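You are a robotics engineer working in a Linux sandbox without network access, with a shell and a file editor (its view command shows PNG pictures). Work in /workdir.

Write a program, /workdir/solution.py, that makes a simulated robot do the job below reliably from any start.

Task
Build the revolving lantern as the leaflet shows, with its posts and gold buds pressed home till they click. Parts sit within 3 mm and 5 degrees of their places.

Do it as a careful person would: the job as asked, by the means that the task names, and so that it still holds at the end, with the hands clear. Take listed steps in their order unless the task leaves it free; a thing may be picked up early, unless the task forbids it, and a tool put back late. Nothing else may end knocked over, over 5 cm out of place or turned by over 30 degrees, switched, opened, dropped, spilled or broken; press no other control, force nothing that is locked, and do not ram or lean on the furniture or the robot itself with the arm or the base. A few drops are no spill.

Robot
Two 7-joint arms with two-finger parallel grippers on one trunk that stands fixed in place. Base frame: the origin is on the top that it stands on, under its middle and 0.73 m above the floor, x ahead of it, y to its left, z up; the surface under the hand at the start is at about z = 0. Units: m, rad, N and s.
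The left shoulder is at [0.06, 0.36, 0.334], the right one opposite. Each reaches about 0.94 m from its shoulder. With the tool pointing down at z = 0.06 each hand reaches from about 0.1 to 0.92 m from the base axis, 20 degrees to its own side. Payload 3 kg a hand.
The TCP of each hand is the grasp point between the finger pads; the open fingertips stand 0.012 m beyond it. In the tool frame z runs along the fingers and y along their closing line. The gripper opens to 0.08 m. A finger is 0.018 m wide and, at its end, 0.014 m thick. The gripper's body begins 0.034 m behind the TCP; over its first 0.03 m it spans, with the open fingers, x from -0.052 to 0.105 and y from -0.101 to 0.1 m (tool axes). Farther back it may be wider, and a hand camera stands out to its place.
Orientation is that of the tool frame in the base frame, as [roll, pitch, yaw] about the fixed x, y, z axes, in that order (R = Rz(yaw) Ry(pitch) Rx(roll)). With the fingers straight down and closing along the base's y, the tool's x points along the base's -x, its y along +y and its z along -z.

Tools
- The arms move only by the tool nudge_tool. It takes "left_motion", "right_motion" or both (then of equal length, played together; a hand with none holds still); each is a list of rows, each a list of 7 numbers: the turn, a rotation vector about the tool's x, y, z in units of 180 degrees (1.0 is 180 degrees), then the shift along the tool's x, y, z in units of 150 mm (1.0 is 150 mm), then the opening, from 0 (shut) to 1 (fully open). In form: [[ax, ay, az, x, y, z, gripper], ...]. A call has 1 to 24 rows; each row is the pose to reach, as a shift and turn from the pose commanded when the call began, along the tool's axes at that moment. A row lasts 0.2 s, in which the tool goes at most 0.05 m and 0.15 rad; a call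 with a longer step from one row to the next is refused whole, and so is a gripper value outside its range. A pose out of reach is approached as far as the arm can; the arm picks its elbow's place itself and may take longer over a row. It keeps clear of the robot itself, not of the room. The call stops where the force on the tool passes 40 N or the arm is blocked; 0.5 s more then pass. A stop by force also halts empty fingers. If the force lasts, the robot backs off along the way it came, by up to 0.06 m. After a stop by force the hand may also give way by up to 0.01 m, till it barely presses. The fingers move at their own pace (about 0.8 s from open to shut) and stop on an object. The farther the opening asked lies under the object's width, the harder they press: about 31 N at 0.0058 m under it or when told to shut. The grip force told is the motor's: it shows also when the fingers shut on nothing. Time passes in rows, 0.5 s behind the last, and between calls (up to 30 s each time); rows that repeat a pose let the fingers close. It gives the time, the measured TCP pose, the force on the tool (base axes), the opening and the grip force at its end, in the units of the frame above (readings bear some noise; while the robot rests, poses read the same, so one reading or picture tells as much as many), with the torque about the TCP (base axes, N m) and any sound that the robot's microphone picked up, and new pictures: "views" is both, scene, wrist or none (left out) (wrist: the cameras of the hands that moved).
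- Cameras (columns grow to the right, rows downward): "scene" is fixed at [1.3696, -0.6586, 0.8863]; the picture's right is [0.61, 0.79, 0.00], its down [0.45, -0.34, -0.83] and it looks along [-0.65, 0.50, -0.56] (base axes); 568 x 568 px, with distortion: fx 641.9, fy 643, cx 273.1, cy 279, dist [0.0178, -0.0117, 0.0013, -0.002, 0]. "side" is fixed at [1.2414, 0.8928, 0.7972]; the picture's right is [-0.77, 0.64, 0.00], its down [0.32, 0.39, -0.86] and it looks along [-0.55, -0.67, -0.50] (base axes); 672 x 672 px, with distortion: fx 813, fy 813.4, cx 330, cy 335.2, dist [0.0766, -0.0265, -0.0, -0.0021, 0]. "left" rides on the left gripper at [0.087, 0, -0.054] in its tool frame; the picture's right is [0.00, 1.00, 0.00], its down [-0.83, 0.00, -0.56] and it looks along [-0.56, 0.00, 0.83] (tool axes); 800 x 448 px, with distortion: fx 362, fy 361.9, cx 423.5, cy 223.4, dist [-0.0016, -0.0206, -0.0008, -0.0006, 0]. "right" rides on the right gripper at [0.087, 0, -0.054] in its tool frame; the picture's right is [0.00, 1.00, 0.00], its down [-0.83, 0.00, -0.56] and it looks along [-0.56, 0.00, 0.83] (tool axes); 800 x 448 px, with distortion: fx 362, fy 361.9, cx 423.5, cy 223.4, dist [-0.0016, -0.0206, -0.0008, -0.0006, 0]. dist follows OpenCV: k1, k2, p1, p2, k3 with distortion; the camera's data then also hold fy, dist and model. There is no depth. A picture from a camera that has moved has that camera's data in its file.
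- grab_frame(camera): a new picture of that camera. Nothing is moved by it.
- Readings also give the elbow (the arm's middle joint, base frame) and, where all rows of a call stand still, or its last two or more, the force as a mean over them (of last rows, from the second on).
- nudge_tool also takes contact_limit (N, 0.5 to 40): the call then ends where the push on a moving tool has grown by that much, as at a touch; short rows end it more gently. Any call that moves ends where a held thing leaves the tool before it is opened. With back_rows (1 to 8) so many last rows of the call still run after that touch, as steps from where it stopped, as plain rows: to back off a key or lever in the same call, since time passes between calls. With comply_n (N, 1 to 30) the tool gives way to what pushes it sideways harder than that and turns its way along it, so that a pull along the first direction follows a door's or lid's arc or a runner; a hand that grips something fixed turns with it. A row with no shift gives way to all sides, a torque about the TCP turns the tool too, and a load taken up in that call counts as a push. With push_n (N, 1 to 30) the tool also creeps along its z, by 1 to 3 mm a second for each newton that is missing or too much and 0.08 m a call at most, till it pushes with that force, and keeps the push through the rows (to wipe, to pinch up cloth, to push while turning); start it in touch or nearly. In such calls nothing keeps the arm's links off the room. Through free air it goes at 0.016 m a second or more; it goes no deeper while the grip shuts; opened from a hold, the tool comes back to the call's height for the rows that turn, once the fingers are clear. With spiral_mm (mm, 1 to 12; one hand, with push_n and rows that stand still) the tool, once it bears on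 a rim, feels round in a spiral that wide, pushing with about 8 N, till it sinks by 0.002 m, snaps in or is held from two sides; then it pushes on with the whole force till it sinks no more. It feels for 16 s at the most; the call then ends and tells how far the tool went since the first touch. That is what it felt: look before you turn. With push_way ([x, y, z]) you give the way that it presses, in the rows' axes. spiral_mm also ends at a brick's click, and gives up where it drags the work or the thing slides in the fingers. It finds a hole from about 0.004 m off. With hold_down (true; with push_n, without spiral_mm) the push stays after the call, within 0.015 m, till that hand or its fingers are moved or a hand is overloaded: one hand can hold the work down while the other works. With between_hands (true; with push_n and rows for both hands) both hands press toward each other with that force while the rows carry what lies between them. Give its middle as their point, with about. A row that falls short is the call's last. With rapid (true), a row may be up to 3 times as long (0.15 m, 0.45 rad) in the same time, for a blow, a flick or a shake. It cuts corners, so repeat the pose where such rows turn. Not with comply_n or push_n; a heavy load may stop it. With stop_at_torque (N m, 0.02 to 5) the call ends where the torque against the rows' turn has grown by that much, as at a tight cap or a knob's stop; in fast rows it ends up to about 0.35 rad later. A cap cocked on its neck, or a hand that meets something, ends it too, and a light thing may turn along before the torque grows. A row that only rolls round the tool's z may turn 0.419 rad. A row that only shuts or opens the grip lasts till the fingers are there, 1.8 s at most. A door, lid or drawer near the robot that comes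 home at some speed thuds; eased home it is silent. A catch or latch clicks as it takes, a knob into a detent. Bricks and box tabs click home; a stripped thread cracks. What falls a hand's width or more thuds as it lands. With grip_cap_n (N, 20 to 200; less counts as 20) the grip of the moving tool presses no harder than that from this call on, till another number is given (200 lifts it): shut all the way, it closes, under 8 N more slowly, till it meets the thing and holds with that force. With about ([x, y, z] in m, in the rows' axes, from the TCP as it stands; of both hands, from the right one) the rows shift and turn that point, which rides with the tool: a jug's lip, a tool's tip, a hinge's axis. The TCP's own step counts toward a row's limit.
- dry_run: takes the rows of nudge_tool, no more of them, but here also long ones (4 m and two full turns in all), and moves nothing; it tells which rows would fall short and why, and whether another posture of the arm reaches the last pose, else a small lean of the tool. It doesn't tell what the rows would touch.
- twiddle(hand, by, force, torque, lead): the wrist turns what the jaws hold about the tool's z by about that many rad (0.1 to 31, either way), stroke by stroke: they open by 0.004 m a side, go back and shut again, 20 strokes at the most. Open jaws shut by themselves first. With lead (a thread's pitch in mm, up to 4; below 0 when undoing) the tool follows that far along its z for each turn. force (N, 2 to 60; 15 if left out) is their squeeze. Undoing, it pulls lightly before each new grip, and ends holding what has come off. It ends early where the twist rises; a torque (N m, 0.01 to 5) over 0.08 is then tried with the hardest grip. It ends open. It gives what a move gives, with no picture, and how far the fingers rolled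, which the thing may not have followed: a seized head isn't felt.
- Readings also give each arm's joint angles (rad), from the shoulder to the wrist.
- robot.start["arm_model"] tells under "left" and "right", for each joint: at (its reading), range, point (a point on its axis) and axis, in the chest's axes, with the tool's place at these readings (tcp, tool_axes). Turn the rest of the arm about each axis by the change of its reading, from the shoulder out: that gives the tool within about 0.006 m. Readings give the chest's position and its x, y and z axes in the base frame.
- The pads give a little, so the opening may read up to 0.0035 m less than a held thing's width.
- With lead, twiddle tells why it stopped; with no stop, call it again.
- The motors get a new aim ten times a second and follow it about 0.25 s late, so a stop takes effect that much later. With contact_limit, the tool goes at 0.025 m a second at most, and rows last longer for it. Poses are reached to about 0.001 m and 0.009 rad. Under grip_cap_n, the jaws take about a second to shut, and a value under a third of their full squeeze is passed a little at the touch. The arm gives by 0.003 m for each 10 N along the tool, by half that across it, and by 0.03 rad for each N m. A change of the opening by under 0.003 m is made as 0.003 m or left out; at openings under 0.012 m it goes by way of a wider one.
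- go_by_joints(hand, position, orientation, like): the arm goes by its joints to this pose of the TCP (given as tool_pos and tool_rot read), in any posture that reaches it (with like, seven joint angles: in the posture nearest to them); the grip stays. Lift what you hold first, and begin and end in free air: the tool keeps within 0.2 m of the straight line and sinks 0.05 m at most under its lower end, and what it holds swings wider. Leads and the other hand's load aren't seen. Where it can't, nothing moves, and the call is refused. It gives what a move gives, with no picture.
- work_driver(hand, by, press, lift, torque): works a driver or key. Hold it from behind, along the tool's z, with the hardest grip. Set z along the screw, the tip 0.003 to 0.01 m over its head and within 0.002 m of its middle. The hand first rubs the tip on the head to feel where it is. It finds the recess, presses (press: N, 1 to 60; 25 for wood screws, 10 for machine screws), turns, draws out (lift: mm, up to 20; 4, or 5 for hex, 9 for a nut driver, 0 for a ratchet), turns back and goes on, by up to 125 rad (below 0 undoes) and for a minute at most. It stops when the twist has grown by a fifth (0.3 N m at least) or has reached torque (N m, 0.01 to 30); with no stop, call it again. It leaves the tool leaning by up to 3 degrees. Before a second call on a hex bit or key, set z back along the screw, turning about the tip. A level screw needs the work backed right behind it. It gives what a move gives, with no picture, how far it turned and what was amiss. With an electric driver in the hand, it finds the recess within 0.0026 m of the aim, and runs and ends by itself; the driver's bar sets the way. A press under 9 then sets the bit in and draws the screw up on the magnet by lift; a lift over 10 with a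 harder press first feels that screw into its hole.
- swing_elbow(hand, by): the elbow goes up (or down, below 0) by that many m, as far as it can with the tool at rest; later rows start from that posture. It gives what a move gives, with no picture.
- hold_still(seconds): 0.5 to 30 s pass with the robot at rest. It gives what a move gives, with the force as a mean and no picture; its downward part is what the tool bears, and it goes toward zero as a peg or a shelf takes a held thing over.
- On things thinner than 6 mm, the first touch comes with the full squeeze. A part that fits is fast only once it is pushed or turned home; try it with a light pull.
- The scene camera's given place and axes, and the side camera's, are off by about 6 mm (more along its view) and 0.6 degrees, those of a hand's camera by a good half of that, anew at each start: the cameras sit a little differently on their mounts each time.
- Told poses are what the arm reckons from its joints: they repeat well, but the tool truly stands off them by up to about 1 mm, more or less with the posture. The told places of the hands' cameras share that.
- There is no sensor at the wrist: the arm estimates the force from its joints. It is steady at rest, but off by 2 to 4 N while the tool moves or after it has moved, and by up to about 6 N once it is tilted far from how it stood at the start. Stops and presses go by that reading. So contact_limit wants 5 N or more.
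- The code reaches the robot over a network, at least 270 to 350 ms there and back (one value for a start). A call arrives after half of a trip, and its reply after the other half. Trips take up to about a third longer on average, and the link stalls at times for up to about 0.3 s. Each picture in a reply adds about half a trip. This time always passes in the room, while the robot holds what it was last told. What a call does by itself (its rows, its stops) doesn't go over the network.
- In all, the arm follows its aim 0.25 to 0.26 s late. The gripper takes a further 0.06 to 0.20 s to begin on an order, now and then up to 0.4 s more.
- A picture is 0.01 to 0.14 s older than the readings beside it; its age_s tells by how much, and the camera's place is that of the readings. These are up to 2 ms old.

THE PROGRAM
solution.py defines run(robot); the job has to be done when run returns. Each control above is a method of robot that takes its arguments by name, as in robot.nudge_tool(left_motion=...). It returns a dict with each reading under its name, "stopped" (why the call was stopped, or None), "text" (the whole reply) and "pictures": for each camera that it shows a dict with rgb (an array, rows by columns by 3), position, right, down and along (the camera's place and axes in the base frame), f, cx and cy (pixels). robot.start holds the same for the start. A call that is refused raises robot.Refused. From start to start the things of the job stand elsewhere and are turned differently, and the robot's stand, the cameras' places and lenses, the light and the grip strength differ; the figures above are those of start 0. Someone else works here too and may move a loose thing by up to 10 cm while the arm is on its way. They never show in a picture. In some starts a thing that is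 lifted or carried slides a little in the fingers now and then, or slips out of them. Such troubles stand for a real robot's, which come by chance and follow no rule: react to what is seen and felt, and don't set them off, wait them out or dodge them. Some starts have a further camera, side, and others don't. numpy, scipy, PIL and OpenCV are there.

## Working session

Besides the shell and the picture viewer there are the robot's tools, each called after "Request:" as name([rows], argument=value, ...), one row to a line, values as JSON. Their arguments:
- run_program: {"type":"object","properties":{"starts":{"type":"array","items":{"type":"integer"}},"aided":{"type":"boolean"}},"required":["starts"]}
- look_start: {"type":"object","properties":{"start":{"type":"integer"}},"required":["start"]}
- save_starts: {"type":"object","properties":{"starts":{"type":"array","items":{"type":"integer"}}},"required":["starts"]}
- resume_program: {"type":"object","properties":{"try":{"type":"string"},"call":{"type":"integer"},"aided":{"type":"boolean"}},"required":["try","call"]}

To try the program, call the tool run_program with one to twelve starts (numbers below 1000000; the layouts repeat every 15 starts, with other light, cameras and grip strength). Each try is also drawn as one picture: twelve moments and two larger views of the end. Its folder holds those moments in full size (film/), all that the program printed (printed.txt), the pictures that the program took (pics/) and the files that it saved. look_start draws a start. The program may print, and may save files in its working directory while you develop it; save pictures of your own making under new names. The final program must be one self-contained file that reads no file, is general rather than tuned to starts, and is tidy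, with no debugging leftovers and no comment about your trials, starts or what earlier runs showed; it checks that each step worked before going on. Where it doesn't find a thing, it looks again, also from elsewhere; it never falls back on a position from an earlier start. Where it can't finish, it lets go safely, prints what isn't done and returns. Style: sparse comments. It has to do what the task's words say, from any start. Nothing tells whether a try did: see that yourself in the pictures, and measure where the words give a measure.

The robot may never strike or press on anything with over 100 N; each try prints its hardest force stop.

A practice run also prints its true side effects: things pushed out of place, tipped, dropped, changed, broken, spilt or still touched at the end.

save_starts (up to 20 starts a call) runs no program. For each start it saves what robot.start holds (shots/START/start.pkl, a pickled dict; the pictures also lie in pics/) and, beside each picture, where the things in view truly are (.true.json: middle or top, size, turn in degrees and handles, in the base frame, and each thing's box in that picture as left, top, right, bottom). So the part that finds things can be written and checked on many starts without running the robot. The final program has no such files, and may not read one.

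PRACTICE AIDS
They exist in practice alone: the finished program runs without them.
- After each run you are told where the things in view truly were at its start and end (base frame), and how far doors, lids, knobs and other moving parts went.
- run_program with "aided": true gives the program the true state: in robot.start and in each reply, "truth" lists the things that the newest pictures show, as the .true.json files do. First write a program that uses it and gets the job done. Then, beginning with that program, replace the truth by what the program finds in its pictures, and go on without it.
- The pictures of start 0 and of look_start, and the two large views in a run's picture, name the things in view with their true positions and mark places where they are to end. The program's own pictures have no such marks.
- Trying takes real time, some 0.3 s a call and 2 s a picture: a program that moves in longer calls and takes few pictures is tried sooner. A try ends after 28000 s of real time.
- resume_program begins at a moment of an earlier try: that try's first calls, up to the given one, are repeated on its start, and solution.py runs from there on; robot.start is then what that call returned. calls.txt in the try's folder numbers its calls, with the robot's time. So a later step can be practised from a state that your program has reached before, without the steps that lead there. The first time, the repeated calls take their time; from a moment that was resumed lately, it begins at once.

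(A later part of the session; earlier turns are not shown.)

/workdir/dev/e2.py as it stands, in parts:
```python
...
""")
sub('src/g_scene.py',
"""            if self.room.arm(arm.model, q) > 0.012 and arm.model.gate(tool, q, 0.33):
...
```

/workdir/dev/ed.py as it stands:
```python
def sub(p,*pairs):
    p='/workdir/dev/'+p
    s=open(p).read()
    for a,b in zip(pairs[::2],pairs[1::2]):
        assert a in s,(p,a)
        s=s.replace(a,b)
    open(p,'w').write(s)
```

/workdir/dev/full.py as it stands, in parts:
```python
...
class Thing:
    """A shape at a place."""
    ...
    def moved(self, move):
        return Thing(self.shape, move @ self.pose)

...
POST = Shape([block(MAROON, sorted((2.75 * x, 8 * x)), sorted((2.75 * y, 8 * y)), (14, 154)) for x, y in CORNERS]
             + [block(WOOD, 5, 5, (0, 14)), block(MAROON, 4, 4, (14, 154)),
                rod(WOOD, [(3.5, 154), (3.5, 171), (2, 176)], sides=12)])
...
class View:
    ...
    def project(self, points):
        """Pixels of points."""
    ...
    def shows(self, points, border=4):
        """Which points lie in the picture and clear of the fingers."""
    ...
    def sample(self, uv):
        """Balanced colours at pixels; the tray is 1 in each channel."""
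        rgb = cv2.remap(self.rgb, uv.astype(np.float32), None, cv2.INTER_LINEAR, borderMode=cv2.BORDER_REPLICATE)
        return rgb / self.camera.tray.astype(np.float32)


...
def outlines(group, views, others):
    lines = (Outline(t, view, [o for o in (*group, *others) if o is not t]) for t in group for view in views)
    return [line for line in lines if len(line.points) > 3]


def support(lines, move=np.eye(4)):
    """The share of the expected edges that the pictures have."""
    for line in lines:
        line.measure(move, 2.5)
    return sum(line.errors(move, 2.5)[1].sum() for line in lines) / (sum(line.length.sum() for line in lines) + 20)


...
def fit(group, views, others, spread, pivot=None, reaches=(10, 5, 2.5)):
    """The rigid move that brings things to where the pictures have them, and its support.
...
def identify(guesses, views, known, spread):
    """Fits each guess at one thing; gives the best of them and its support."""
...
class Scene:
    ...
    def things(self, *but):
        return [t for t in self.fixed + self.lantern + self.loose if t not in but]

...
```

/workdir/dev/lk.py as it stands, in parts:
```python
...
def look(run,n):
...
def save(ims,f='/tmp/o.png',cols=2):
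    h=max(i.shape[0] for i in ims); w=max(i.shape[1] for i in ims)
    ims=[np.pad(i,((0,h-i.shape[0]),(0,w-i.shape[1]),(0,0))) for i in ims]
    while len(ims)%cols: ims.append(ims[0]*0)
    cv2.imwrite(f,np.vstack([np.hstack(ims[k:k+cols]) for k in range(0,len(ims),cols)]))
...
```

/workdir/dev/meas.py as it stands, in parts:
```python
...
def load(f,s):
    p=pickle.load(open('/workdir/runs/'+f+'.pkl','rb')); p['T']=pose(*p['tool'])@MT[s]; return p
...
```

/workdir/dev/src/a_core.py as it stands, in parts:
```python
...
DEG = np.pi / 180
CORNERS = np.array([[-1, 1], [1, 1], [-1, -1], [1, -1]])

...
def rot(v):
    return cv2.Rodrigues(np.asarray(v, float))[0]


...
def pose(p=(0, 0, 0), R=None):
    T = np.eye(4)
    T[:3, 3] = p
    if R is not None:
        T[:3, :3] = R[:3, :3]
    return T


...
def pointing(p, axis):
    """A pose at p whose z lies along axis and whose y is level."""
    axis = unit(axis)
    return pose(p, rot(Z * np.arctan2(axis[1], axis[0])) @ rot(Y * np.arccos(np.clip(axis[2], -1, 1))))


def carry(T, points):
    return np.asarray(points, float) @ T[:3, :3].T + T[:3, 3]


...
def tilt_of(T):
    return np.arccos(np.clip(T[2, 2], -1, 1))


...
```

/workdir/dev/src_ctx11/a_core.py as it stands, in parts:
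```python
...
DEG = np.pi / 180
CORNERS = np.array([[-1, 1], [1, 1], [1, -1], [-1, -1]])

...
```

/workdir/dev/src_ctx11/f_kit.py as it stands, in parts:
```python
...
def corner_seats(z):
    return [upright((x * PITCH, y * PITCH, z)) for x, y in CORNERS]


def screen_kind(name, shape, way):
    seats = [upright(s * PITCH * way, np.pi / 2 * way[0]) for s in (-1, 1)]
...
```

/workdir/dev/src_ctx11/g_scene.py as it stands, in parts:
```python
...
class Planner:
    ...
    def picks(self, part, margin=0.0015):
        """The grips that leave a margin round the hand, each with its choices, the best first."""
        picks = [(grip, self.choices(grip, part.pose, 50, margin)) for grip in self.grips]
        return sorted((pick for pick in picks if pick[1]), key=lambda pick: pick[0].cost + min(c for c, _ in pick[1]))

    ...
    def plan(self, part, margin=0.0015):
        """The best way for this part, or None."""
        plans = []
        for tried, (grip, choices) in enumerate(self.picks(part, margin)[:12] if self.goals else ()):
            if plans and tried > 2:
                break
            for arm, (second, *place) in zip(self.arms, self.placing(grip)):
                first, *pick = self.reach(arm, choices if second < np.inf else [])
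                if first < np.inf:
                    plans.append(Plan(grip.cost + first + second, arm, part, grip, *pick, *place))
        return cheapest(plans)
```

```bash
cd /workdir/dev; cat > e1.py <<'E'
from ed import sub
sub('src/a_core.py','[[-1, 1], [1, 1], [-1, -1], [1, -1]]','[[-1, 1], [1, 1], [1, -1], [-1, -1]]')
sub('src/f_kit.py','''for x, y in CORNERS]


def screen_kind''','''for y in (1, -1) for x in (-1, 1)]


def screen_kind''')
E
python3 e1.py; (timeout 560 python3 t35.py post 1 40 > /tmp/a1.txt 2>&1 &) ; timeout 560 python3 t35.py post 2 40 > /tmp/a2.txt 2>&1; sleep 5; cat /tmp/a1.txt /tmp/a2.txt | cut -c1-230
```

```text
7 seat2 (81 -168) ax163: S post r 14.0 pick([ 598 -226] y-17 l0) place(y90 l0 z26) h44 | I r 8.9 pick([550 220] y90 l20) place(y-0 l70 z109) h83 t9
14 seat0 (135 227) ax-99: I l 8.1 pick([606 160] y81 l0) place(y0 l90 z135) h110 t0
4 seat2 (-94 -125) ax114: I r 7.7 pick([ 384 -178] y-66 l0) place(y-0 l90 z105) h80 t0
0 seat2 (-105 90) ax68: S bud l 15.9 pick([427 106] y140 l15) place(y-56 l15 z30) h16 | I l 7.1 pick([391  96] y-112 l20) place(y0 l70 z169) h143 t13
13 seat1 (133 25) ax-110: S post l 10.4 pick([609  83] y70 l0) place(y0 l0 z17) h84 | I l 5.4 pick([438 555] y0 l0) place(y90 l90 z166) h140 t3
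9 seat2 (-53 -113) ax-21: FAIL | picks 6 reach 0 t1
14 seat0 (132 -179) ax-91: I r 8.1 pick([ 607 -276] y-91 l0) place(y-180 l90 z165) h140 t0
13 seat1 (29 -177) ax-78: S post l 11.0 pick([494 -80] y-78 l0) place(y0 l0 z14) h44 | I l 6.0 pick([562 555] y-180 l0) place(y90 l90 z166) h140 t4
11 seat1 (28 -194) ax95: I l 5.9 pick([498 -87] y-85 l0) place(y90 l90 z165) h140 t0
11 seat1 (71 -147) ax48: I l 5.9 pick([561 -76] y-132 l0) place(y90 l90 z135) h110 t0
2 seat1 (36 -232) ax88: S post l 12.2 pick([ 514 -197] y-92 l0) place(y-90 l0 z26) h168 | I l 5.9 pick([590 327] y-90 l0) place(y90 l90 z166) h140 t2
2 seat1 (88 204) ax-121: S post l 10.8 pick([595 214] y59 l0) place(y-90 l0 z26) h24 | I l 5.9 pick([590 327] y-90 l0) place(y90 l90 z166) h140 t2
6 seat0 (93 -136) ax-20: I l 6.8 pick([591 -39] y160 l20) place(y-90 l70 z139) h113 t0
9 seat3 (85 183) ax-34: S drum r 5.7 pick([439 277] y105 l0) place(y15 l0 z99) h99 | S bud l 11.2 pick([622 316] y-18 l0) place(y90 l0 z29) h14 | S bud r 14.4 pick([591 104] y160 l15) place(y19 l15 z17) h13 | S bud l 10.2 pick([62
6 seat3 (110 -98) ax95: S post r 16.1 pick([591 -57] y95 l0) place(y0 l0 z14) h24 | I r 8.0 pick([ 546 -374] y-180 l20) place(y-90 l70 z169) h143 t8
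3 seat0 (65 -105) ax175: S post r 13.7 pick([584 -54] y-5 l0) place(y-90 l0 z29) h44 | I l 7.4 pick([ 610 -112] y-90 l0) place(y-0 l90 z165) h140 t3
6 seat1 (80 -134) ax-165: S post r 15.7 pick([559 -28] y15 l0) place(y90 l0 z26) h84 | I r 8.2 pick([611 -46] y90 l0) place(y-90 l90 z166) h140 t3
8 seat1 (135 89) ax-61: I r 9.5 pick([621  22] y119 l20) place(y-90 l70 z138) h113 t0
3 seat3 (-5 -135) ax-164: FAIL | picks 2 reach 0 t1
2 seat2 (57 168) ax53: S drum r 5.1 pick([631  85] y75 l0) place(y-30 l0 z99) h99 | I l 6.9 pick([547 143] y-127 l20) place(y0 l70 z138) h113 t4
13 seat3 (-120 23) ax-89: FAIL | picks 2 reach 0 t1
5 seat0 (-74 131) ax-129: I l 10.5 pick([404 190] y-129 l20) place(y-90 l70 z108) h83 t0
5 seat3 (-66 185) ax-34: FAIL | picks 16 reach 13 t13
1 seat0 (95 95) ax-10: I l 7.6 pick([621 141] y170 l0) place(y0 l90 z166) h140 t0
12 seat0 (58 181) ax-88: S post l 13.7 pick([529 322] y92 l0) place(y0 l0 z14) h2 | I l 6.1 pick([339 556] y0 l0) place(y-0 l90 z166) h140 t4
12 seat3 (68 163) ax-50: S drum r 5.5 pick([438 225] y105 l0) place(y0 l0 z99) h99 | S bud l 11.2 pick([606 280] y-49 l0) place(y-90 l0 z17) h14 | S bud l 13.0 pick([682 157] y-10 l15) place(y1 l15 z29) h15 | S bud l 13.3 pick([61
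0 seat1 (59 161) ax54: I l 5.6 pick([565 159] y-126 l0) place(y90 l90 z166) h140 t0
13 seat0 (41 -191) ax69: S post l 18.2 pick([545 -59] y69 l18) place(y0 l18 z17) h171 | I l 6.9 pick([432 535] y-180 l0) place(y-0 l90 z136) h110 t2
14 seat1 (90 147) ax-24: I l 9.3 pick([588  91] y156 l20) place(y-90 l70 z138) h113 t0
3 seat3 (101 -106) ax53: S post r 15.6 pick([624  14] y53 l0) place(y0 l0 z29) h168 | I r 7.9 pick([585 -84] y-180 l20) place(y-90 l70 z168) h143 t8
14 seat0 (28 -291) ax103: FAIL | picks 0 reach 0 t0
10 seat3 (44 -131) ax-174: S lamp l 4.8 pick([ 588 -109] y-30 l0) place(y-15 l0 z109) h97 | S post r 16.1 pick([604 -66] y-174 l0) place(y0 l0 z17) h2 | I r 7.8 pick([ 564 -425] y-180 l20) place(y-90 l70 z168) h143 t13
11 seat3 (80 147) ax104: S post l 13.4 pick([541 258] y-76 l0) place(y-180 l0 z26) h146 | I r 7.9 pick([585 -85] y-180 l20) place(y-90 l70 z168) h143 t8
8 seat0 (-123 13) ax91: FAIL | picks 2 reach 0 t1
0 seat0 (-95 -133) ax-54: I l 9.8 pick([ 376 -172] y126 l0) place(y90 l90 z106) h80 t0
10 seat1 (-51 240) ax139: I l 9.3 pick([383 331] y-41 l20) place(y-90 l70 z168) h143 t0
4 seat3 (108 -17) ax-95: FAIL | picks 0 reach 0 t0
4 seat2 (59 250) ax82: I r 8.1 pick([542 256] y82 l0) place(y180 l90 z165) h140 t0
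6 seat2 (135 -169) ax95: I l 7.0 pick([608 -42] y-85 l0) place(y0 l90 z136) h110 t0
4 seat1 (29 -224) ax-75: FAIL | picks 0 reach 0 t0
12 seat1 (110 115) ax115: S post l 13.8 pick([611 112] y-65 l0) place(y0 l0 z17) h24 | I l 6.9 pick([339 556] y0 l0) place(y90 l90 z166) h140 t6
13 seat3 (50 160) ax-128: S drum r 5.5 pick([433 215] y30 l0) place(y15 l0 z99) h99 | FAIL | picks 28 reach 16 t31
6 seat1 (135 -82) ax115: S post r 15.2 pick([612  19] y-65 l0) place(y90 l0 z29) h84 | I r 8.2 pick([611 -26] y90 l0) place(y-90 l90 z166) h140 t3
3 seat0 (-31 -130) ax-172: S post l 15.2 pick([529 -62] y8 l0) place(y90 l0 z29) h2 | I l 5.5 pick([550 324] y90 l0) place(y-0 l90 z165) h140 t2
9 seat0 (32 -298) ax92: FAIL | picks 0 reach 0 t0
1 seat2 (54 185) ax87: S post l 15.9 pick([531 279] y87 l18) place(y0 l18 z29) h127 | I r 7.8 pick([495 -85] y0 l20) place(y-180 l70 z139) h113 t4
13 seat0 (-128 70) ax102: FAIL | picks 2 reach 0 t1
2 seat1 (72 -132) ax-124: S post l 10.6 pick([ 549 -174] y-124 l0) place(y90 l0 z26) h84 | I l 5.9 pick([590 327] y-90 l0) place(y90 l90 z166) h140 t5
6 seat0 (-126 -37) ax93: S bud l 12.6 pick([344 198] y-180 l15) place(y87 l15 z28) h6 | S bud l 14.5 pick([519 236] y150 l15) place(y22 l15 z30) h14 | FAIL | picks 3 reach 1 t24
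5 seat1 (-9 -163) ax-45: FAIL | picks 0 reach 0 t0
11 seat0 (85 230) ax-56: I l 6.0 pick([590 241] y-56 l0) place(y-180 l90 z165) h140 t1
9 seat2 (6 -155) ax-0: I l 6.9 pick([507 -50] y180 l20) place(y0 l70 z139) h113 t0
9 seat1 (-8 -149) ax-42: FAIL | picks 0 reach 0 t1
8 seat2 (124 -323) ax-105: S post r 14.9 pick([ 600 -366] y-105 l0) place(y-180 l0 z26) h84 | S post l 12.0 pick([474 174] y0 l0) place(y0 l0 z26) h84 | S post l 12.0 pick([474 174] y0 l0) place(y0 l0 z26) h84 | S post l 12.0 pick
7 seat3 (31 159) ax142: S bud l 12.3 pick([469 184] y-130 l15) place(y31 l15 z30) h15 | S post l 17.5 pick([538  89] y142 l18) place(y0 l18 z29) h47 | I r 8.4 pick([565 175] y-180 l20) place(y-90 l70 z169) h143 t15
2 seat3 (100 -299) ax90: FAIL | picks 0 reach 0 t0
10 seat2 (138 240) ax76: I l 7.8 pick([626 349] y-104 l20) place(y0 l70 z168) h143 t0
9 seat1 (120 214) ax115: I l 6.4 pick([574 366] y-65 l0) place(y90 l90 z166) h140 t0
12 seat0 (92 130) ax-172: S post l 11.3 pick([591 189] y-172 l0) place(y0 l0 z14) h64 | I l 6.2 pick([443 556] y-180 l0) place(y-0 l90 z166) h140 t4
3 seat1 (-109 -11) ax80: FAIL | picks 2 reach 0 t1
12 seat3 (84 -103) ax-179: S post r 19.6 pick([645 -45] y1 l0) place(y-180 l0 z17) h2 | I r 7.9 pick([ 546 -424] y-180 l20) place(y-90 l70 z168) h143 t2
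5 seat0 (136 -170) ax-59: I l 8.1 pick([ 638 -159] y121 l0) place(y90 l90 z166) h140 t0
8 seat2 (-2 175) ax-100: S post l 12.4 pick([480 172] y80 l0) place(y0 l0 z26) h44 | S post l 12.0 pick([474 174] y0 l0) place(y0 l0 z26) h84 | S post l 12.0 pick([474 174] y0 l0) place(y0 l0 z26) h84 | S post l 12.0 pick([474 174
2 seat2 (64 -143) ax148: S post r 14.1 pick([ 593 -222] y-32 l0) place(y-90 l0 z29) h24 | I r 6.6 pick([ 610 -283] y-90 l0) place(y0 l90 z136) h110 t3
3 seat3 (-109 -93) ax116: FAIL | picks 0 reach 0 t0
10 seat3 (119 -77) ax67: S lamp l 4.8 pick([ 588 -109] y-30 l0) place(y-15 l0 z109) h97 | FAIL | picks 32 reach 13 t28
4 seat1 (123 -236) ax-67: I r 8.8 pick([ 607 -304] y113 l20) place(y-90 l70 z138) h113 t0
13 seat3 (43 234) ax-13: S bud l 10.8 pick([447 354] y-126 l0) place(y-90 l0 z15) h14 | S drum r 5.5 pick([433 215] y30 l0) place(y15 l0 z99) h99 | FAIL | picks 48 reach 48 t43
7 seat0 (72 212) ax-103: S post l 12.7 pick([547 171] y77 l0) place(y-90 l0 z26) h84 | I l 9.3 pick([570 297] y-90 l0) place(y-0 l90 z136) h110 t2
7 seat0 (-121 -84) ax-92: S post l 16.5 pick([ 353 -145] y-92 l0) place(y90 l0 z29) h104 | I l 9.3 pick([570 297] y-90 l0) place(y-0 l90 z136) h110 t2
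4 seat3 (136 -199) ax65: I r 8.4 pick([ 634 -195] y65 l20) place(y90 l70 z168) h143 t0
5 seat1 (-55 153) ax-166: S post l 16.0 pick([361 194] y-166 l18) place(y90 l18 z29) h149 | I l 6.4 pick([551 400] y-90 l20) place(y-90 l70 z138) h113 t5
7 seat3 (64 -169) ax173: S post r 14.4 pick([ 602 -221] y173 l0) place(y0 l0 z14) h24 | I r 8.0 pick([ 525 -525] y-180 l20) place(y-90 l70 z169) h143 t7
3 seat0 (92 -134) ax10: I l 5.5 pick([588 -75] y-170 l0) place(y-0 l90 z135) h110 t0
13 seat1 (14 230) ax8: I l 9.2 pick([514 289] y-172 l20) place(y-90 l70 z138) h113 t0
6 seat2 (139 32) ax73: S post r 17.2 pick([601  95] y73 l0) place(y-180 l0 z29) h44 | I l 6.6 pick([539 -34] y0 l0) place(y0 l90 z106) h80 t3
0 seat0 (-54 -113) ax-176: FAIL | picks 0 reach 0 t0
1 seat3 (-96 108) ax84: S drum r 5.5 pick([454 211] y105 l0) place(y0 l0 z99) h99 | I r 12.6 pick([385 217] y84 l20) place(y90 l70 z169) h143 t3
2 seat1 (76 -115) ax3: I r 6.1 pick([ 603 -158] y-177 l0) place(y-90 l90 z166) h140 t0
9 seat0 (85 -150) ax19: I l 6.1 pick([610 -27] y-161 l0) place(y0 l90 z166) h140 t0
```

```bash
cd /workdir/dev; grep -c FAIL /tmp/a1.txt /tmp/a2.txt; cat > e1.py <<'E'
from ed import sub
sub('src/g_scene.py','self.picks(part, margin)[:12] if self.goals','self.picks(part, margin) if self.goals')
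E
python3 e1.py; (timeout 570 python3 t35.py post 1 40 > /tmp/a1.txt 2>&1 &) ; timeout 570 python3 t35.py post 2 40 > /tmp/a2.txt 2>&1; sleep 5; wc -l /tmp/a?.txt;  grep -c FAIL /tmp/a1.txt /tmp/a2.txt; cat /tmp/a1.txt /tmp/a2.txt | grep -E 'FAIL|S post.*S post' | sed -E 's/pick\([^)]*\) place\([^)]*\)//g' | cut -c1-230
```

```text
/tmp/a1.txt:9
/tmp/a2.txt:12
  40 /tmp/a1.txt
  40 /tmp/a2.txt
  80 total
/tmp/a1.txt:8
/tmp/a2.txt:10
9 seat2 (-53 -113) ax-21: FAIL | picks 6 reach 0 t1
3 seat3 (-5 -135) ax-164: FAIL | picks 2 reach 0 t1
13 seat3 (-120 23) ax-89: FAIL | picks 2 reach 0 t1
5 seat3 (-66 185) ax-34: FAIL | picks 16 reach 13 t13
14 seat0 (28 -291) ax103: FAIL | picks 0 reach 0 t0
8 seat0 (-123 13) ax91: FAIL | picks 2 reach 0 t1
4 seat3 (108 -17) ax-95: FAIL | picks 0 reach 0 t0
4 seat1 (29 -224) ax-75: FAIL | picks 0 reach 0 t0
13 seat3 (50 160) ax-128: S drum r 5.5  h99 | FAIL | picks 28 reach 16 t28
9 seat0 (32 -298) ax92: FAIL | picks 0 reach 0 t0
13 seat0 (-128 70) ax102: FAIL | picks 2 reach 0 t1
5 seat1 (-9 -163) ax-45: FAIL | picks 0 reach 0 t0
9 seat1 (-8 -149) ax-42: FAIL | picks 0 reach 0 t1
2 seat3 (100 -299) ax90: FAIL | picks 0 reach 0 t0
3 seat1 (-109 -11) ax80: FAIL | picks 2 reach 0 t1
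3 seat3 (-109 -93) ax116: FAIL | picks 0 reach 0 t0
10 seat3 (119 -77) ax67: S lamp l 4.8  h97 | FAIL | picks 32 reach 13 t28
0 seat0 (-54 -113) ax-176: FAIL | picks 0 reach 0 t0
```

```bash
cd /workdir/dev; sed -n 100,130p src/c_shapes.py; python3 - <<'E'
import pickle
for run,t,L in pickle.load(open('/tmp/postcases.pkl','rb')): print(run,t,L)
E
grep -n "" /workdir/runs/031_start1133/log.txt | sed -n 1,400p | cut -c1-200 | grep -vE "slide|grip " | tail -70
```

```text
def screen_shape(colour):
    return Shape([block(colour, 54.5, 0.4, (9, 131))] + [block(WOOD, 54.5, 2, z) for z in ((0, 9), (131, 140))]
                 + [block(WOOD, x, 2, (0, 140)) for x in ((-63.5, -54.5), (54.5, 63.5))])


# The kit, in mm. Each part's origin is the middle of its underside; the base's and the tray's, of their top.
TRAY_TOP, BASE_TOP, FRAME_TOP, PITCH = 0.012, 0.040, 0.190, 0.068
BASE = Shape([block(RED, 85, 85, (-0.2, 0)), block(PLAIN, 85, 85, (-20, -0.2)), rod(PLAIN, [(22, 0), (22, 8)])]
             + [block(DARK, (x - 5.4, x + 5.4), (y - 5.4, y + 5.4), (-1, 0.03)) for x, y in CORNERS * 68],
             spacing=0.003)
POST = Shape([block(MAROON, sorted((2.75 * x, 8 * x)), sorted((2.75 * y, 8 * y)), (14, 154)) for x, y in CORNERS]
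             + [block(WOOD, 5, 5, (0, 14)), block(MAROON, 4, 4, (14, 154)),
                rod(WOOD, [(3.5, 154), (3.5, 171), (2, 176)], sides=12)])
YELLOW_SCREEN, PINK_SCREEN = screen_shape(YELLOW), screen_shape(PINK)
LAMP = Shape([rod(WHITE, [(18, 0), (18, 24), (8, 27)]), rod(GOLD, [(8, 27), (8, 66), (4.5, 78)], sides=16),
              rod(PLAIN, [(2, 78), (2, 112)], sides=8)])
DRUM = Shape([rod(GOLD, [(45.5, 83), (45.5, 86)]), rod(PLAIN, [(46, 0), (46, 83)], sides=32),
              rod(GREEN, [(46.05, 2), (46.05, 8.5)], sides=32), rod(GREEN, [(46.05, 74), (46.05, 81)], sides=32),
              rod(PLAIN, [(8, 86), (8, 105)], sides=12)], spacing=0.006)
FRAME_BARS = [(82, span) for span in ((-82, -54), 7, (54, 82))]
FRAME = Shape([block(colour, *spans, z) for colour, z in ((RED, (7.8, 8)), (PLAIN, (0, 7.8)))
               for bar in FRAME_BARS for spans in (bar, bar[::-1])]
              + [rod(PLAIN, [(4.4, 7), (4.4, 8.03)], c, sides=12) for c in CORNERS * 68]
              + [rod(GOLD, [(10.5, 8), (10.5, 32), (9, 34)])])
BUD = Shape([rod(GOLD, [(9.5, 0), (11, 1.5), (11, 14), (8, 22), (0.7, 30)], sides=16)], spacing=0.002, skin=0.005)
TRAY = Shape([block(WOOD, 160, 430, (-12, 0)), block(WOOD, (-160, -152), 430, (0, 8))], spacing=0.006, skin=1)
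LEAFLET = Shape([block(WHITE, (-1, 0), 210, (0, 30)), block(WHITE, (-1, 0), 210, (30, 297))], spacing=0.008, skin=0.012)
COUNTER = Shape([block(PLAIN, 300, (0, 50), (0, 85)), block(PLAIN, 300, (50, 150), (0, 170))],
                spacing=0.015, skin=0.015)
POST_RACK = Shape([block(WOOD, 15, 28, (-2, 14))])
SCREEN_RACK = Shape([block(WOOD, span, 28, (-4, 20)) for span in ((-50, -32), (32, 50))])
020_start1037 {'name': 'lantern post', 'centre': [0.453, -0.113, 0.048], 'size': [0.016, 0.016, 0.176], 'yaw': 12.0, 'tilt': 90, 'foot_top_z': [0.04, 0.056]} [111, 113, 115, 117, 119, 122, 124, 140, 142, 144, 146, 148, 153, 155, 157, 159, 162, 164, 166, 168]
020_start1037 {'name': 'lantern post', 'centre': [0.408, -0.052, 0.116], 'size': [0.016, 0.016, 0.176], 'yaw': 95.0, 'tilt': 49, 'foot_top_z': [0.051, 0.18]} [140, 142, 144, 146, 148, 153, 155, 157, 159, 162, 164, 166, 168]
022_start1065 {'name': 'lantern post', 'centre': [0.543, -0.051, 0.096], 'size': [0.016, 0.016, 0.176], 'yaw': 97.0, 'tilt': 49, 'foot_top_z': [0.032, 0.161]} [111, 113, 115, 117, 119, 122, 124, 147, 149, 171, 173, 195, 197, 219, 221, 246, 248, 276, 278]
022_start1075 {'name': 'lantern post', 'centre': [0.664, 0.099, 0.015], 'size': [0.016, 0.016, 0.176], 'yaw': 89.0, 'tilt': 99, 'foot_top_z': [-0.006, 0.037]} [87, 89, 91, 93, 95, 98, 100, 120, 122, 143, 145]
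022_start1075 {'name': 'lantern post', 'centre': [0.679, 0.27, 0.013], 'size': [0.016, 0.016, 0.176], 'yaw': 0.0, 'tilt': 99, 'foot_top_z': [-0.008, 0.035]} [164, 167, 169, 171, 173, 175, 179, 181]
024_start1098 {'name': 'lantern post', 'centre': [0.598, -0.076, 0.02], 'size': [0.016, 0.016, 0.176], 'yaw': 28.0, 'tilt': 90, 'foot_top_z': [0.012, 0.028]} [161, 163, 165, 167, 169, 173, 175, 194, 196, 221, 223]
030_start1118 {'name': 'lantern post', 'centre': [0.508, -0.275, 0.02], 'size': [0.016, 0.016, 0.176], 'yaw': 0.0, 'tilt': 90, 'foot_top_z': [0.012, 0.028]} [269, 271, 273, 275, 277, 280, 282, 284, 286, 288, 291, 293, 295, 297, 299, 302, 304, 306, 308, 310, 313, 315, 317, 319, 321, 324, 326, 328, 330, 332]
030_start1123 {'name': 'lantern post', 'centre': [0.332, 0.172, 0.027], 'size': [0.016, 0.016, 0.176], 'yaw': -158.0, 'tilt': 86, 'foot_top_z': [0.011, 0.042]} [120, 122, 124, 126, 128, 131, 133, 156, 158, 180, 182, 210, 212, 215, 218, 220, 223, 225, 228, 231, 233, 236, 238, 241, 244, 246, 249, 251, 254, 257, 259, 262, 264, 267, 270, 272, 275, 277, 280, 283, 285, 288, 290, 293, 296, 298]
031_start1133 {'name': 'lantern post', 'centre': [0.504, -0.233, 0.039], 'size': [0.016, 0.016, 0.176], 'yaw': 90.0, 'tilt': 87, 'foot_top_z': [0.027, 0.052]} [107, 109, 111, 113, 115, 118, 120, 133, 135, 159, 161, 181, 183]
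031_start1133 {'name': 'lantern post', 'centre': [0.412, 0.194, 0.021], 'size': [0.016, 0.016, 0.176], 'yaw': 90.0, 'tilt': 89, 'foot_top_z': [0.012, 0.03]} [214, 216, 218, 220, 222, 226, 228]
031_start1133 {'name': 'lantern post', 'centre': [0.369, 0.181, 0.025], 'size': [0.016, 0.016, 0.176], 'yaw': 99.0, 'tilt': 86, 'foot_top_z': [0.011, 0.039]} [238, 240, 242, 244, 246, 250, 252]
031_start1133 {'name': 'lantern post', 'centre': [0.588, 0.454, 0.012], 'size': [0.016, 0.016, 0.176], 'yaw': 165.0, 'tilt': 87, 'foot_top_z': [-0.001, 0.024]} [288, 291, 293, 295, 297, 299, 303, 305, 309, 311, 313, 315, 317, 321, 323]
73: 183  385.1  46.3   track_part -> share 0.46 moved [-1.   0.6 -0.9] 0.5deg ERR [-0.7 -0.3  0.5] tilt 86.5/87.0
74: 185  389.3  46.3       nudge_tool right lim 8 pos [ 568.  -233.6   44.8] F [-0.4  0.4 -0.1] open 0.0258  []
75: 188  393.9  46.4   track_load -> slip [-0.2  0.2 -0.3] [-0.1 -0.   0.1] open 15.0 ERR [-1.2 -0.1  0.3] tilt 86.6/87.0 foot [ 115.1 -189.8   54.6]
76: 188  393.9  46.4 park left
77: 194  412.1  46.5       nudge_tool right lim 6 pos [474.8 194.7  28.7] F [-1.2  0.9  1.1] open 0.015 stopped in row 20 (right hand): the force on the tool changed by as much as was asked; the comma
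78: 196  415.2  47.4 shift post right cost 5.5 pick([388.3 194.5  26.3] y-0 l0) place([ 610.7 -310.9  122. ] y-90 l90)
79: 201  426.9  47.5   track_part -> share 0.82 moved [ 0.3 -0.  -0.4] 1.7deg ERR [-0.4 -0.5 -0.7] tilt 89.9/89.0
80: 203  430.4  47.6   track_part -> share 0.67 moved [-0.3  0.3  0.7] 0.6deg ERR [-0.8 -0.3 -0. ] tilt 89.6/89.0
81: 205  434.3  47.6       nudge_tool right lim 8 pos [388.4 194.5  26.7] F [-0.9 -0.7 -0.8] open 0.0299  []
82: 207  437.1  47.7       nudge_tool right lim None pos [388.  194.4  55.8] F [-0.8 -0.3 -1.8] open 0.0 stopped in row 4 (right hand): the held thing left the tool; the commanded pose is now the meas
83: 207  437.1  47.7   ! shift the post has slipped out
84: 207  437.1  47.7 free_hands 
85: 208  438.8  47.7 search ['post']
86: 209  439.8  47.7 park right
87: 222  465.8  55.0   search -> [0]
88: 222  465.8  55.9 shift post left cost 5.9 pick([388.7 194.2  27.4] y0 l0) place([410.8 200.1 122. ] y90 l90)
89: 226  483.9  56.1   track_part -> share 0.77 moved [-0.5  0.4 -0.4] 1.5deg ERR [-1.8  0.5  0.5] tilt 90.1/89.0
90: 228  487.4  56.2   track_part -> share 0.68 moved [-0.2 -0.   0.1] 0.9deg ERR [-2.   0.5  0.6] tilt 89.7/89.0
91: 230  491.6  56.2       nudge_tool left lim 8 pos [388.  194.7  27.4] F [-0.7  0.2 -0.2] open 0.0296  []
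92: 233  496.5  56.3   track_load -> slip [-0.6 -0.1 -0.2] [ 0.1 -0.2 -0.1] open 15.3 ERR [-1.2 -0.4  0.4] tilt 89.9/89.0 foot [ 25.3 238.8  42.3]
93: 234  498.2  56.3       nudge_tool left lim None pos [387.7 194.8 172. ] F [-2.1  1.7 -3.1] open 0.0 stopped in row 4 (left hand): the held thing left the tool; the commanded pose is now the measur
94: 234  498.2  56.3   ! cross the post has slipped out
95: 234  498.2  56.3   ! shift the post has slipped out
96: 234  498.2  56.3 free_hands 
97: 235  499.9  56.3 search ['post']
98: 246  520.2  63.7   search -> [0]
99: 246  520.2  64.7 shift post left cost 5.8 pick([398.5 185.5  29.7] y-171 l4) place([590.9 320.1 122. ] y90 l90)
100: 250  534.7  64.8   track_part -> share 0.75 moved [ 0.   0.1 -0.5] 2.0deg ERR [7.5 1.1 0.1] tilt 94.5/86.0
101: 252  538.1  64.9   track_part -> share 0.55 moved [ 0.1 -0.1 -0.1] 1.1deg ERR [ 7.6  1.1 -0. ] tilt 94.2/86.0
102: 254  542.3  64.9       nudge_tool left lim 8 pos [398.9 185.6  28.4] F [-1.6 -0.1  0.3] open 0.0306  []
103: 257  546.9  65.0   track_load -> slip [ 0.  -0.1  0.3] [-0.3  0.1  0.1] open 15.3 ERR [ 7.   1.  -1.2] tilt 94.0/86.0 foot [-184.3  213.9   52. ]
104: 261  558.2  65.2   track_load -> slip [-0.4 -0.1 -0.2] [-0.1  0.1  0. ] open 15.3 ERR [0.2 1.5 7.1] tilt 0.3/179.0 foot [118.7 359.3  12.2]
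105: 263  563.6  65.2       nudge_tool left lim 6 pos [590.9 319.3 130.3] F [-2.4 -1.  -0.1] open 0.0153 stopped in row 17 (left hand): the force on the tool changed by as much as was asked; the comma
106: 265  569.2  65.2       nudge_tool left lim 6 pos [591.4 319.4 130.2] F [-1.5 -1.4  0.4] open 0.0153 stopped in row 17 (left hand): the force on the tool changed by as much as was asked; the comma
107: 267  574.8  65.2       nudge_tool left lim 6 pos [589.5 319.4 130.1] F [-0.3 -1.2 -0.6] open 0.0153 stopped in row 17 (left hand): the force on the tool changed by as much as was asked; the comma
108: 269  580.4  65.2       nudge_tool left lim 6 pos [590.3 320.3 130. ] F [-2.6 -0.3 -0.1] open 0.0153 stopped in row 17 (left hand): the force on the tool changed by as much as was asked; the comma
109: 271  585.9  65.3       nudge_tool left lim 6 pos [590.1 317.8 130.1] F [-0.5 -0.1  0.3] open 0.0153 stopped in row 17 (left hand): the force on the tool changed by as much as was asked; the comma
110: 273  591.7  65.3       nudge_tool left lim 6 pos [588.3 321.3 130.2] F [-2.4  0.5 -0.1] open 0.0153 stopped in row 17 (left hand): the force on the tool changed by as much as was asked; the comma
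111: 275  597.3  65.3       nudge_tool left lim 6 pos [591.7 321.3 130.3] F [-1.4  0.4 -0.6] open 0.0153 stopped in row 17 (left hand): the force on the tool changed by as much as was asked; the comma
112: 277  603.0  65.3       nudge_tool left lim 6 pos [591.4 317.3 130.2] F [-1.4 -1.5  0.8] open 0.0153 stopped in row 17 (left hand): the force on the tool changed by as much as was asked; the comma
113: 279  608.8  65.3       nudge_tool left lim 6 pos [587.4 317.5 130.3] F [-1.1 -0.5 -0.7] open 0.0153 stopped in row 17 (left hand): the force on the tool changed by as much as was asked; the comma
114: 281  614.3  65.3       nudge_tool left lim 6 pos [589.3 320.5 130.1] F [0.2 0.5 0.2] open 0.0153 stopped in row 16 (left hand): the force on the tool changed by as much as was asked; the commande
115: 283  617.8  65.7 insert post left cost 2.6 pick([589.4 315.7 166.4] y0 l0) place([ 406.9 -112.6  172.3] y-90 l0)
116: 285  620.8  65.7       nudge_tool left lim None pos [588.1 380.5 204.9] F [ 0.8 -1.  -2.9] open 0.036  ['heard: thud']
117: 288  625.4  65.8   ! track_part the post is not where it was
118: 288  625.4  65.8   ! insert the post is not where it was
119: 288  625.4  65.8 free_hands 
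120: 288  625.4  65.8 search ['post']
121: 299  645.9  73.0   search -> [0]
122: 299  645.9  73.2 insert post left cost 10.1 pick([529.9 356.1  36.3] y-104 l31) place([ 400.8 -112.6  170.4] y-180 l50)
123: 303  659.2  73.3   track_part -> share 0.21 moved [-6.5 -2.9  0.6] 1.5deg ERR [ -78.4 -154.5    9.9] tilt 80.9/87.0
124: 305  662.8  73.5   ! track_part the post is not where it was
125: 305  662.8  73.5   ! insert the post is not where it was
126: 305  662.8  73.5 free_hands 
127: 305  662.8  73.5 search ['post']
128: 317  688.2  81.0   search -> [0]
129: 317  688.2  81.9 shift post left cost 5.2 pick([582.7 430.9  19. ] y76 l3) place([590.9 300.1 122. ] y90 l90)
130: 321  707.4  82.1   track_part -> share 0.71 moved [-0.4  0.3  0.1] 0.5deg ERR [-0.1 -1.8  0.6] tilt 87.7/87.0
131: 323  710.9  82.2   track_part -> share 0.69 moved [ 0.1 -0.2 -0.1] 0.8deg ERR [ 0.1 -2.   0.5] tilt 87.4/87.0
132: 325  714.9  82.2       nudge_tool left lim 8 pos [582.9 430.7  19.2] F [-0.4  0.8 -1.5] open 0.0296  []
133: 328  719.6  82.3   track_load -> slip [-0.5 -0.1  0. ] [-0.1 -0.4 -0.1] open 15.3 ERR [-0.  -1.2  1.2] tilt 87.8/87.0 foot [138.7 581.5  30.2]
134: 333  728.0  82.5   track_load -> slip [-0.6 -0.1  0.2] [-0.1 -0.3 -0.1] open 15.3 ERR [0.1 0.2 1.8] tilt 0.2/0.0 foot [118.3 338.4  12.9]
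135: 335  734.1  82.5       nudge_tool left lim 6 pos [591.1 300.4 124.2] F [-1.9 -1.6 -0.5] open 0.0153 stopped in row 20 (left hand): the force on the tool changed by as much as was asked; the comma
136: 337  737.6  82.9 insert post left cost 2.7 pick([591.2 294.3 160.4] y0 l0) place([ 406.9 -112.6  172.3] y0 l0)
137: 342  745.6  83.0   ! track_part the post is not where it was
138: 342  745.6  83.0   ! insert the post is not where it was
139: 342  745.6  83.0 free_hands 
140: 342  745.6  83.0 free_hands 
141: 342  745.6  83.0 park left
142: 343  747.8  83.1 park right
```

```bash
cd /workdir/dev; cat > t59.py <<'E'
from lk import *
cases=pickle.load(open('/tmp/postcases.pkl','rb')); out=[]
FLIP=pose(Z*0.168,rot(Y*np.pi))
for run,t,L in cases:
    L=L[:16]; V=[]; 
    for n in L:
        sc,v,h,tr=look(run,n); V+=v
    others=[x for x in sc.things() if not (x.shape is POST and np.linalg.norm(x.middle-t['centre'])<0.1 and tilt_of(x.pose)>.5)]
    res=[]
    for dy in (0,90,180,270):
      for tl in (t['tilt'],180-t['tilt']):
        a=(t['yaw']+dy)*DEG; ax=np.array([np.cos(a)*np.sin(tl*DEG),np.sin(a)*np.sin(tl*DEG),np.cos(tl*DEG)])
        P=pointing(np.array(t['centre'])-ax*.088,ax)
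        th,sh=identify([Thing(POST,P)],V,others,(7,7,7,7,7,7))
        res.append((sh,np.linalg.norm(carry(th.pose,Z*.088)-t['centre']),th))
    best=max(r[0] for r in res); res=[r for r in res if r[0]>best-.12]; sh,d,th=min(res,key=lambda r:r[1])
    print(run,t['centre'],'share %.2f d %.1f'%(sh,d*1e3),[(round(r[0],2),round(r[1]*1e3,1)) for r in res])
    out.append((run,L,th.pose))
pickle.dump(out,open('/tmp/postcases2.pkl','wb'))
E
time python3 t59.py
```

```text
020_start1037 [0.453, -0.113, 0.048] share 0.25 d 10.6 [(np.float64(0.21), np.float64(11.9)), (np.float64(0.21), np.float64(11.9)), (np.float64(0.25), np.float64(10.6)), (np.float64(0.25), np.float64(10.6))]
020_start1037 [0.408, -0.052, 0.116] share 0.58 d 1.4 [(np.float64(0.58), np.float64(1.4)), (np.float64(0.47), np.float64(6.3))]
022_start1065 [0.543, -0.051, 0.096] share 0.50 d 1.0 [(np.float64(0.5), np.float64(1.0)), (np.float64(0.4), np.float64(6.8))]
022_start1075 [0.664, 0.099, 0.015] share 0.55 d 2.2 [(np.float64(0.46), np.float64(6.0)), (np.float64(0.47), np.float64(5.1)), (np.float64(0.55), np.float64(2.2))]
022_start1075 [0.679, 0.27, 0.013] share 0.14 d 3.6 [(np.float64(0.14), np.float64(6.8)), (np.float64(0.18), np.float64(8.5)), (np.float64(0.17), np.float64(7.8)), (np.float64(0.14), np.float64(3.6))]
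024_start1098 [0.598, -0.076, 0.02] share 0.03 d 2.4 [(np.float64(0.03), np.float64(2.4)), (np.float64(0.03), np.float64(2.4)), (np.float64(0.08), np.float64(8.0)), (np.float64(0.08), np.float64(8.0)), (np.float64(0.04), np.float64(2.5)), (np.float64(0.04), np.float64(2.5)), (np.float64(0.07), np.float64(3.9)), (np.float64(0.07), np.float64(3.9))]
030_start1118 [0.508, -0.275, 0.02] share 0.72 d 0.9 [(np.float64(0.72), np.float64(0.9)), (np.float64(0.72), np.float64(0.9)), (np.float64(0.71), np.float64(7.0)), (np.float64(0.71), np.float64(7.0))]
030_start1123 [0.332, 0.172, 0.027] share 0.67 d 0.9 [(np.float64(0.61), np.float64(6.7)), (np.float64(0.6), np.float64(6.7)), (np.float64(0.67), np.float64(0.9)), (np.float64(0.67), np.float64(0.9))]
031_start1133 [0.504, -0.233, 0.039] share 0.60 d 0.5 [(np.float64(0.6), np.float64(0.5)), (np.float64(0.61), np.float64(0.5)), (np.float64(0.54), np.float64(7.8)), (np.float64(0.55), np.float64(7.8))]
031_start1133 [0.412, 0.194, 0.021] share 0.65 d 1.9 [(np.float64(0.65), np.float64(1.9)), (np.float64(0.65), np.float64(1.9)), (np.float64(0.63), np.float64(6.1)), (np.float64(0.63), np.float64(6.1))]
031_start1133 [0.369, 0.181, 0.025] share 0.60 d 0.7 [(np.float64(0.6), np.float64(0.7)), (np.float64(0.6), np.float64(0.7)), (np.float64(0.54), np.float64(7.6)), (np.float64(0.54), np.float64(7.6))]
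031_start1133 [0.588, 0.454, 0.012] share 0.60 d 2.1 [(np.float64(0.6), np.float64(2.1)), (np.float64(0.6), np.float64(2.1)), (np.float64(0.57), np.float64(5.9)), (np.float64(0.57), np.float64(5.9))]
real	0m18.705s
user	0m18.307s
sys	0m0.123s
```

```bash
cd /workdir/dev; cat > t60.py <<'E'
from lk import *
FLIP=pose(Z*0.168,rot(Y*np.pi)); ims=[]
for k,(run,L,P) in enumerate(pickle.load(open('/tmp/postcases2.pkl','rb'))):
    if k in (0,4,5): continue
    V=[]
    for n in L:
        sc,v,h,tr=look(run,n); V+=v
    others=[x for x in sc.things() if not (x.shape is POST and np.linalg.norm(x.middle-carry(P,Z*.088))<0.1 and tilt_of(x.pose)>.5)]
    print(run,L)
    A=[];B=[];C=[]
    for v in V:
        post=Thing(POST,P)
        mv,sh=fit([post],[v],others,(2,2,2,1,1,1),reaches=(4,2.5)); post=post.moved(mv)
        if not v.shows(post.cloud).all(): A.append(np.nan);B.append(np.nan);C.append(np.nan); continue
        ends = carry(post.pose, np.outer((0.003, -0.004, 0.165, 0.172), Z)) + Z * 0.004
        s=np.linalg.norm(np.diff(v.sample(v.project(ends)[None])[0].reshape(2, 2, 3), axis=1),axis=(1,2)); A.append(s[0]-s[1])
        s=[support(outlines([Thing(POST,post.pose@F)],[v],others)) for F in (np.eye(4),FLIP)]; B.append(s[0]-s[1])
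        # plain gradient across the wooden outlines
        sc_=[]
        for F in (np.eye(4),FLIP):
            Q=post.pose@F; tot=0
            pts=[]
            for z0,z1,r in ((0.002,0.012,0.005),(0.158,0.173,0.0035)):
                pass
            sc_.append(tot)
        if k==10 or k==6:
            for z in (.007,.165):
                uv=v.project(carry(post.pose,Z*z)).astype(int); im=np.pad(v.rgb,((40,40),(40,40),(0,0)))[uv[1]+10:uv[1]+70,uv[0]+10:uv[0]+70,::-1]
                ims.append(cv2.resize(im,None,fx=3,fy=3,interpolation=cv2.INTER_CUBIC))
    print(' A',np.array(A)); print(' B',np.array(B))
save(ims[:48],cols=8)
E
time python3 t60.py
```

```text
020_start1037 [140, 142, 144, 146, 148, 153, 155, 157, 159, 162, 164, 166, 168]
 A [-0.29 -0.27 -0.21 -0.16 -0.62  0.25 -0.16   nan   nan -0.26 -0.26   nan   nan]
 B [0.18 0.09 0.13 0.13 0.1  0.13 0.12  nan  nan 0.09 0.14  nan  nan]
022_start1065 [111, 113, 115, 117, 119, 122, 124, 147, 149, 171, 173, 195, 197, 219, 221, 246]
 A [-0.87 -0.34  0.01 -0.31 -0.24   nan   nan   nan   nan   nan   nan   nan   nan   nan   nan   nan]
 B [0.06 0.1  0.07 0.12 0.05  nan  nan  nan  nan  nan  nan  nan  nan  nan  nan  nan]
022_start1075 [87, 89, 91, 93, 95, 98, 100, 120, 122, 143, 145]
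 A [0.77 0.93 0.88 0.73 0.96  nan  nan 0.37 0.26  nan 0.91]
 B [0.02 0.02 0.03 0.   0.02  nan  nan 0.06 0.01  nan 0.18]
030_start1118 [269, 271, 273, 275, 277, 280, 282, 284, 286, 288, 291, 293, 295, 297, 299, 302]
 A [ 0.03  0.09  0.39  0.33  0.29 -0.07  0.08  0.11  0.18  0.21 -0.06  0.09  0.18  0.28  0.17 -0.06]
 B [ 0.   -0.01  0.04  0.    0.    0.02  0.01  0.02 -0.01  0.    0.02  0.01  0.01 -0.   -0.    0.01]
030_start1123 [120, 122, 124, 126, 128, 131, 133, 156, 158, 180, 182, 210, 212, 215, 218, 220]
 A [ 0.03  0.17   nan  0.05 -0.08   nan   nan   nan   nan   nan   nan  0.15  0.14  0.08  0.15 -0.01]
 B [0.07 0.09  nan 0.1  0.07  nan  nan  nan  nan  nan  nan 0.06 0.08 0.1  0.06 0.09]
031_start1133 [107, 109, 111, 113, 115, 118, 120, 133, 135, 159, 161, 181, 183]
 A [ 0.1   0.18  0.72  0.27  0.25  0.83  0.46   nan   nan   nan   nan   nan -0.02]
 B [0.   0.01 0.02 0.01 0.03 0.03 0.04  nan  nan  nan  nan  nan 0.09]
031_start1133 [214, 216, 218, 220, 222, 226, 228]
 A [ 0.04  0.05 -0.01  0.22  0.32   nan  0.  ]
 B [-0.    0.    0.   -0.    0.04   nan  0.04]
031_start1133 [238, 240, 242, 244, 246, 250, 252]
 A [-0.16 -0.07 -0.18  0.04  0.21   nan -0.62]
 B [0.14 0.06 0.12 0.07 0.05  nan 0.1 ]
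031_start1133 [288, 291, 293, 295, 297, 299, 303, 305, 309, 311, 313, 315, 317, 321, 323]
 A [0.59 0.55 0.61  nan  nan 0.52  nan  nan 0.57 0.52 0.6   nan 0.59  nan 0.6 ]
 B [0.03 0.03 0.02  nan  nan 0.05  nan  nan 0.03 0.03 0.05  nan 0.04  nan 0.07]
real	0m3.776s
user	0m3.631s
sys	0m0.094s
```

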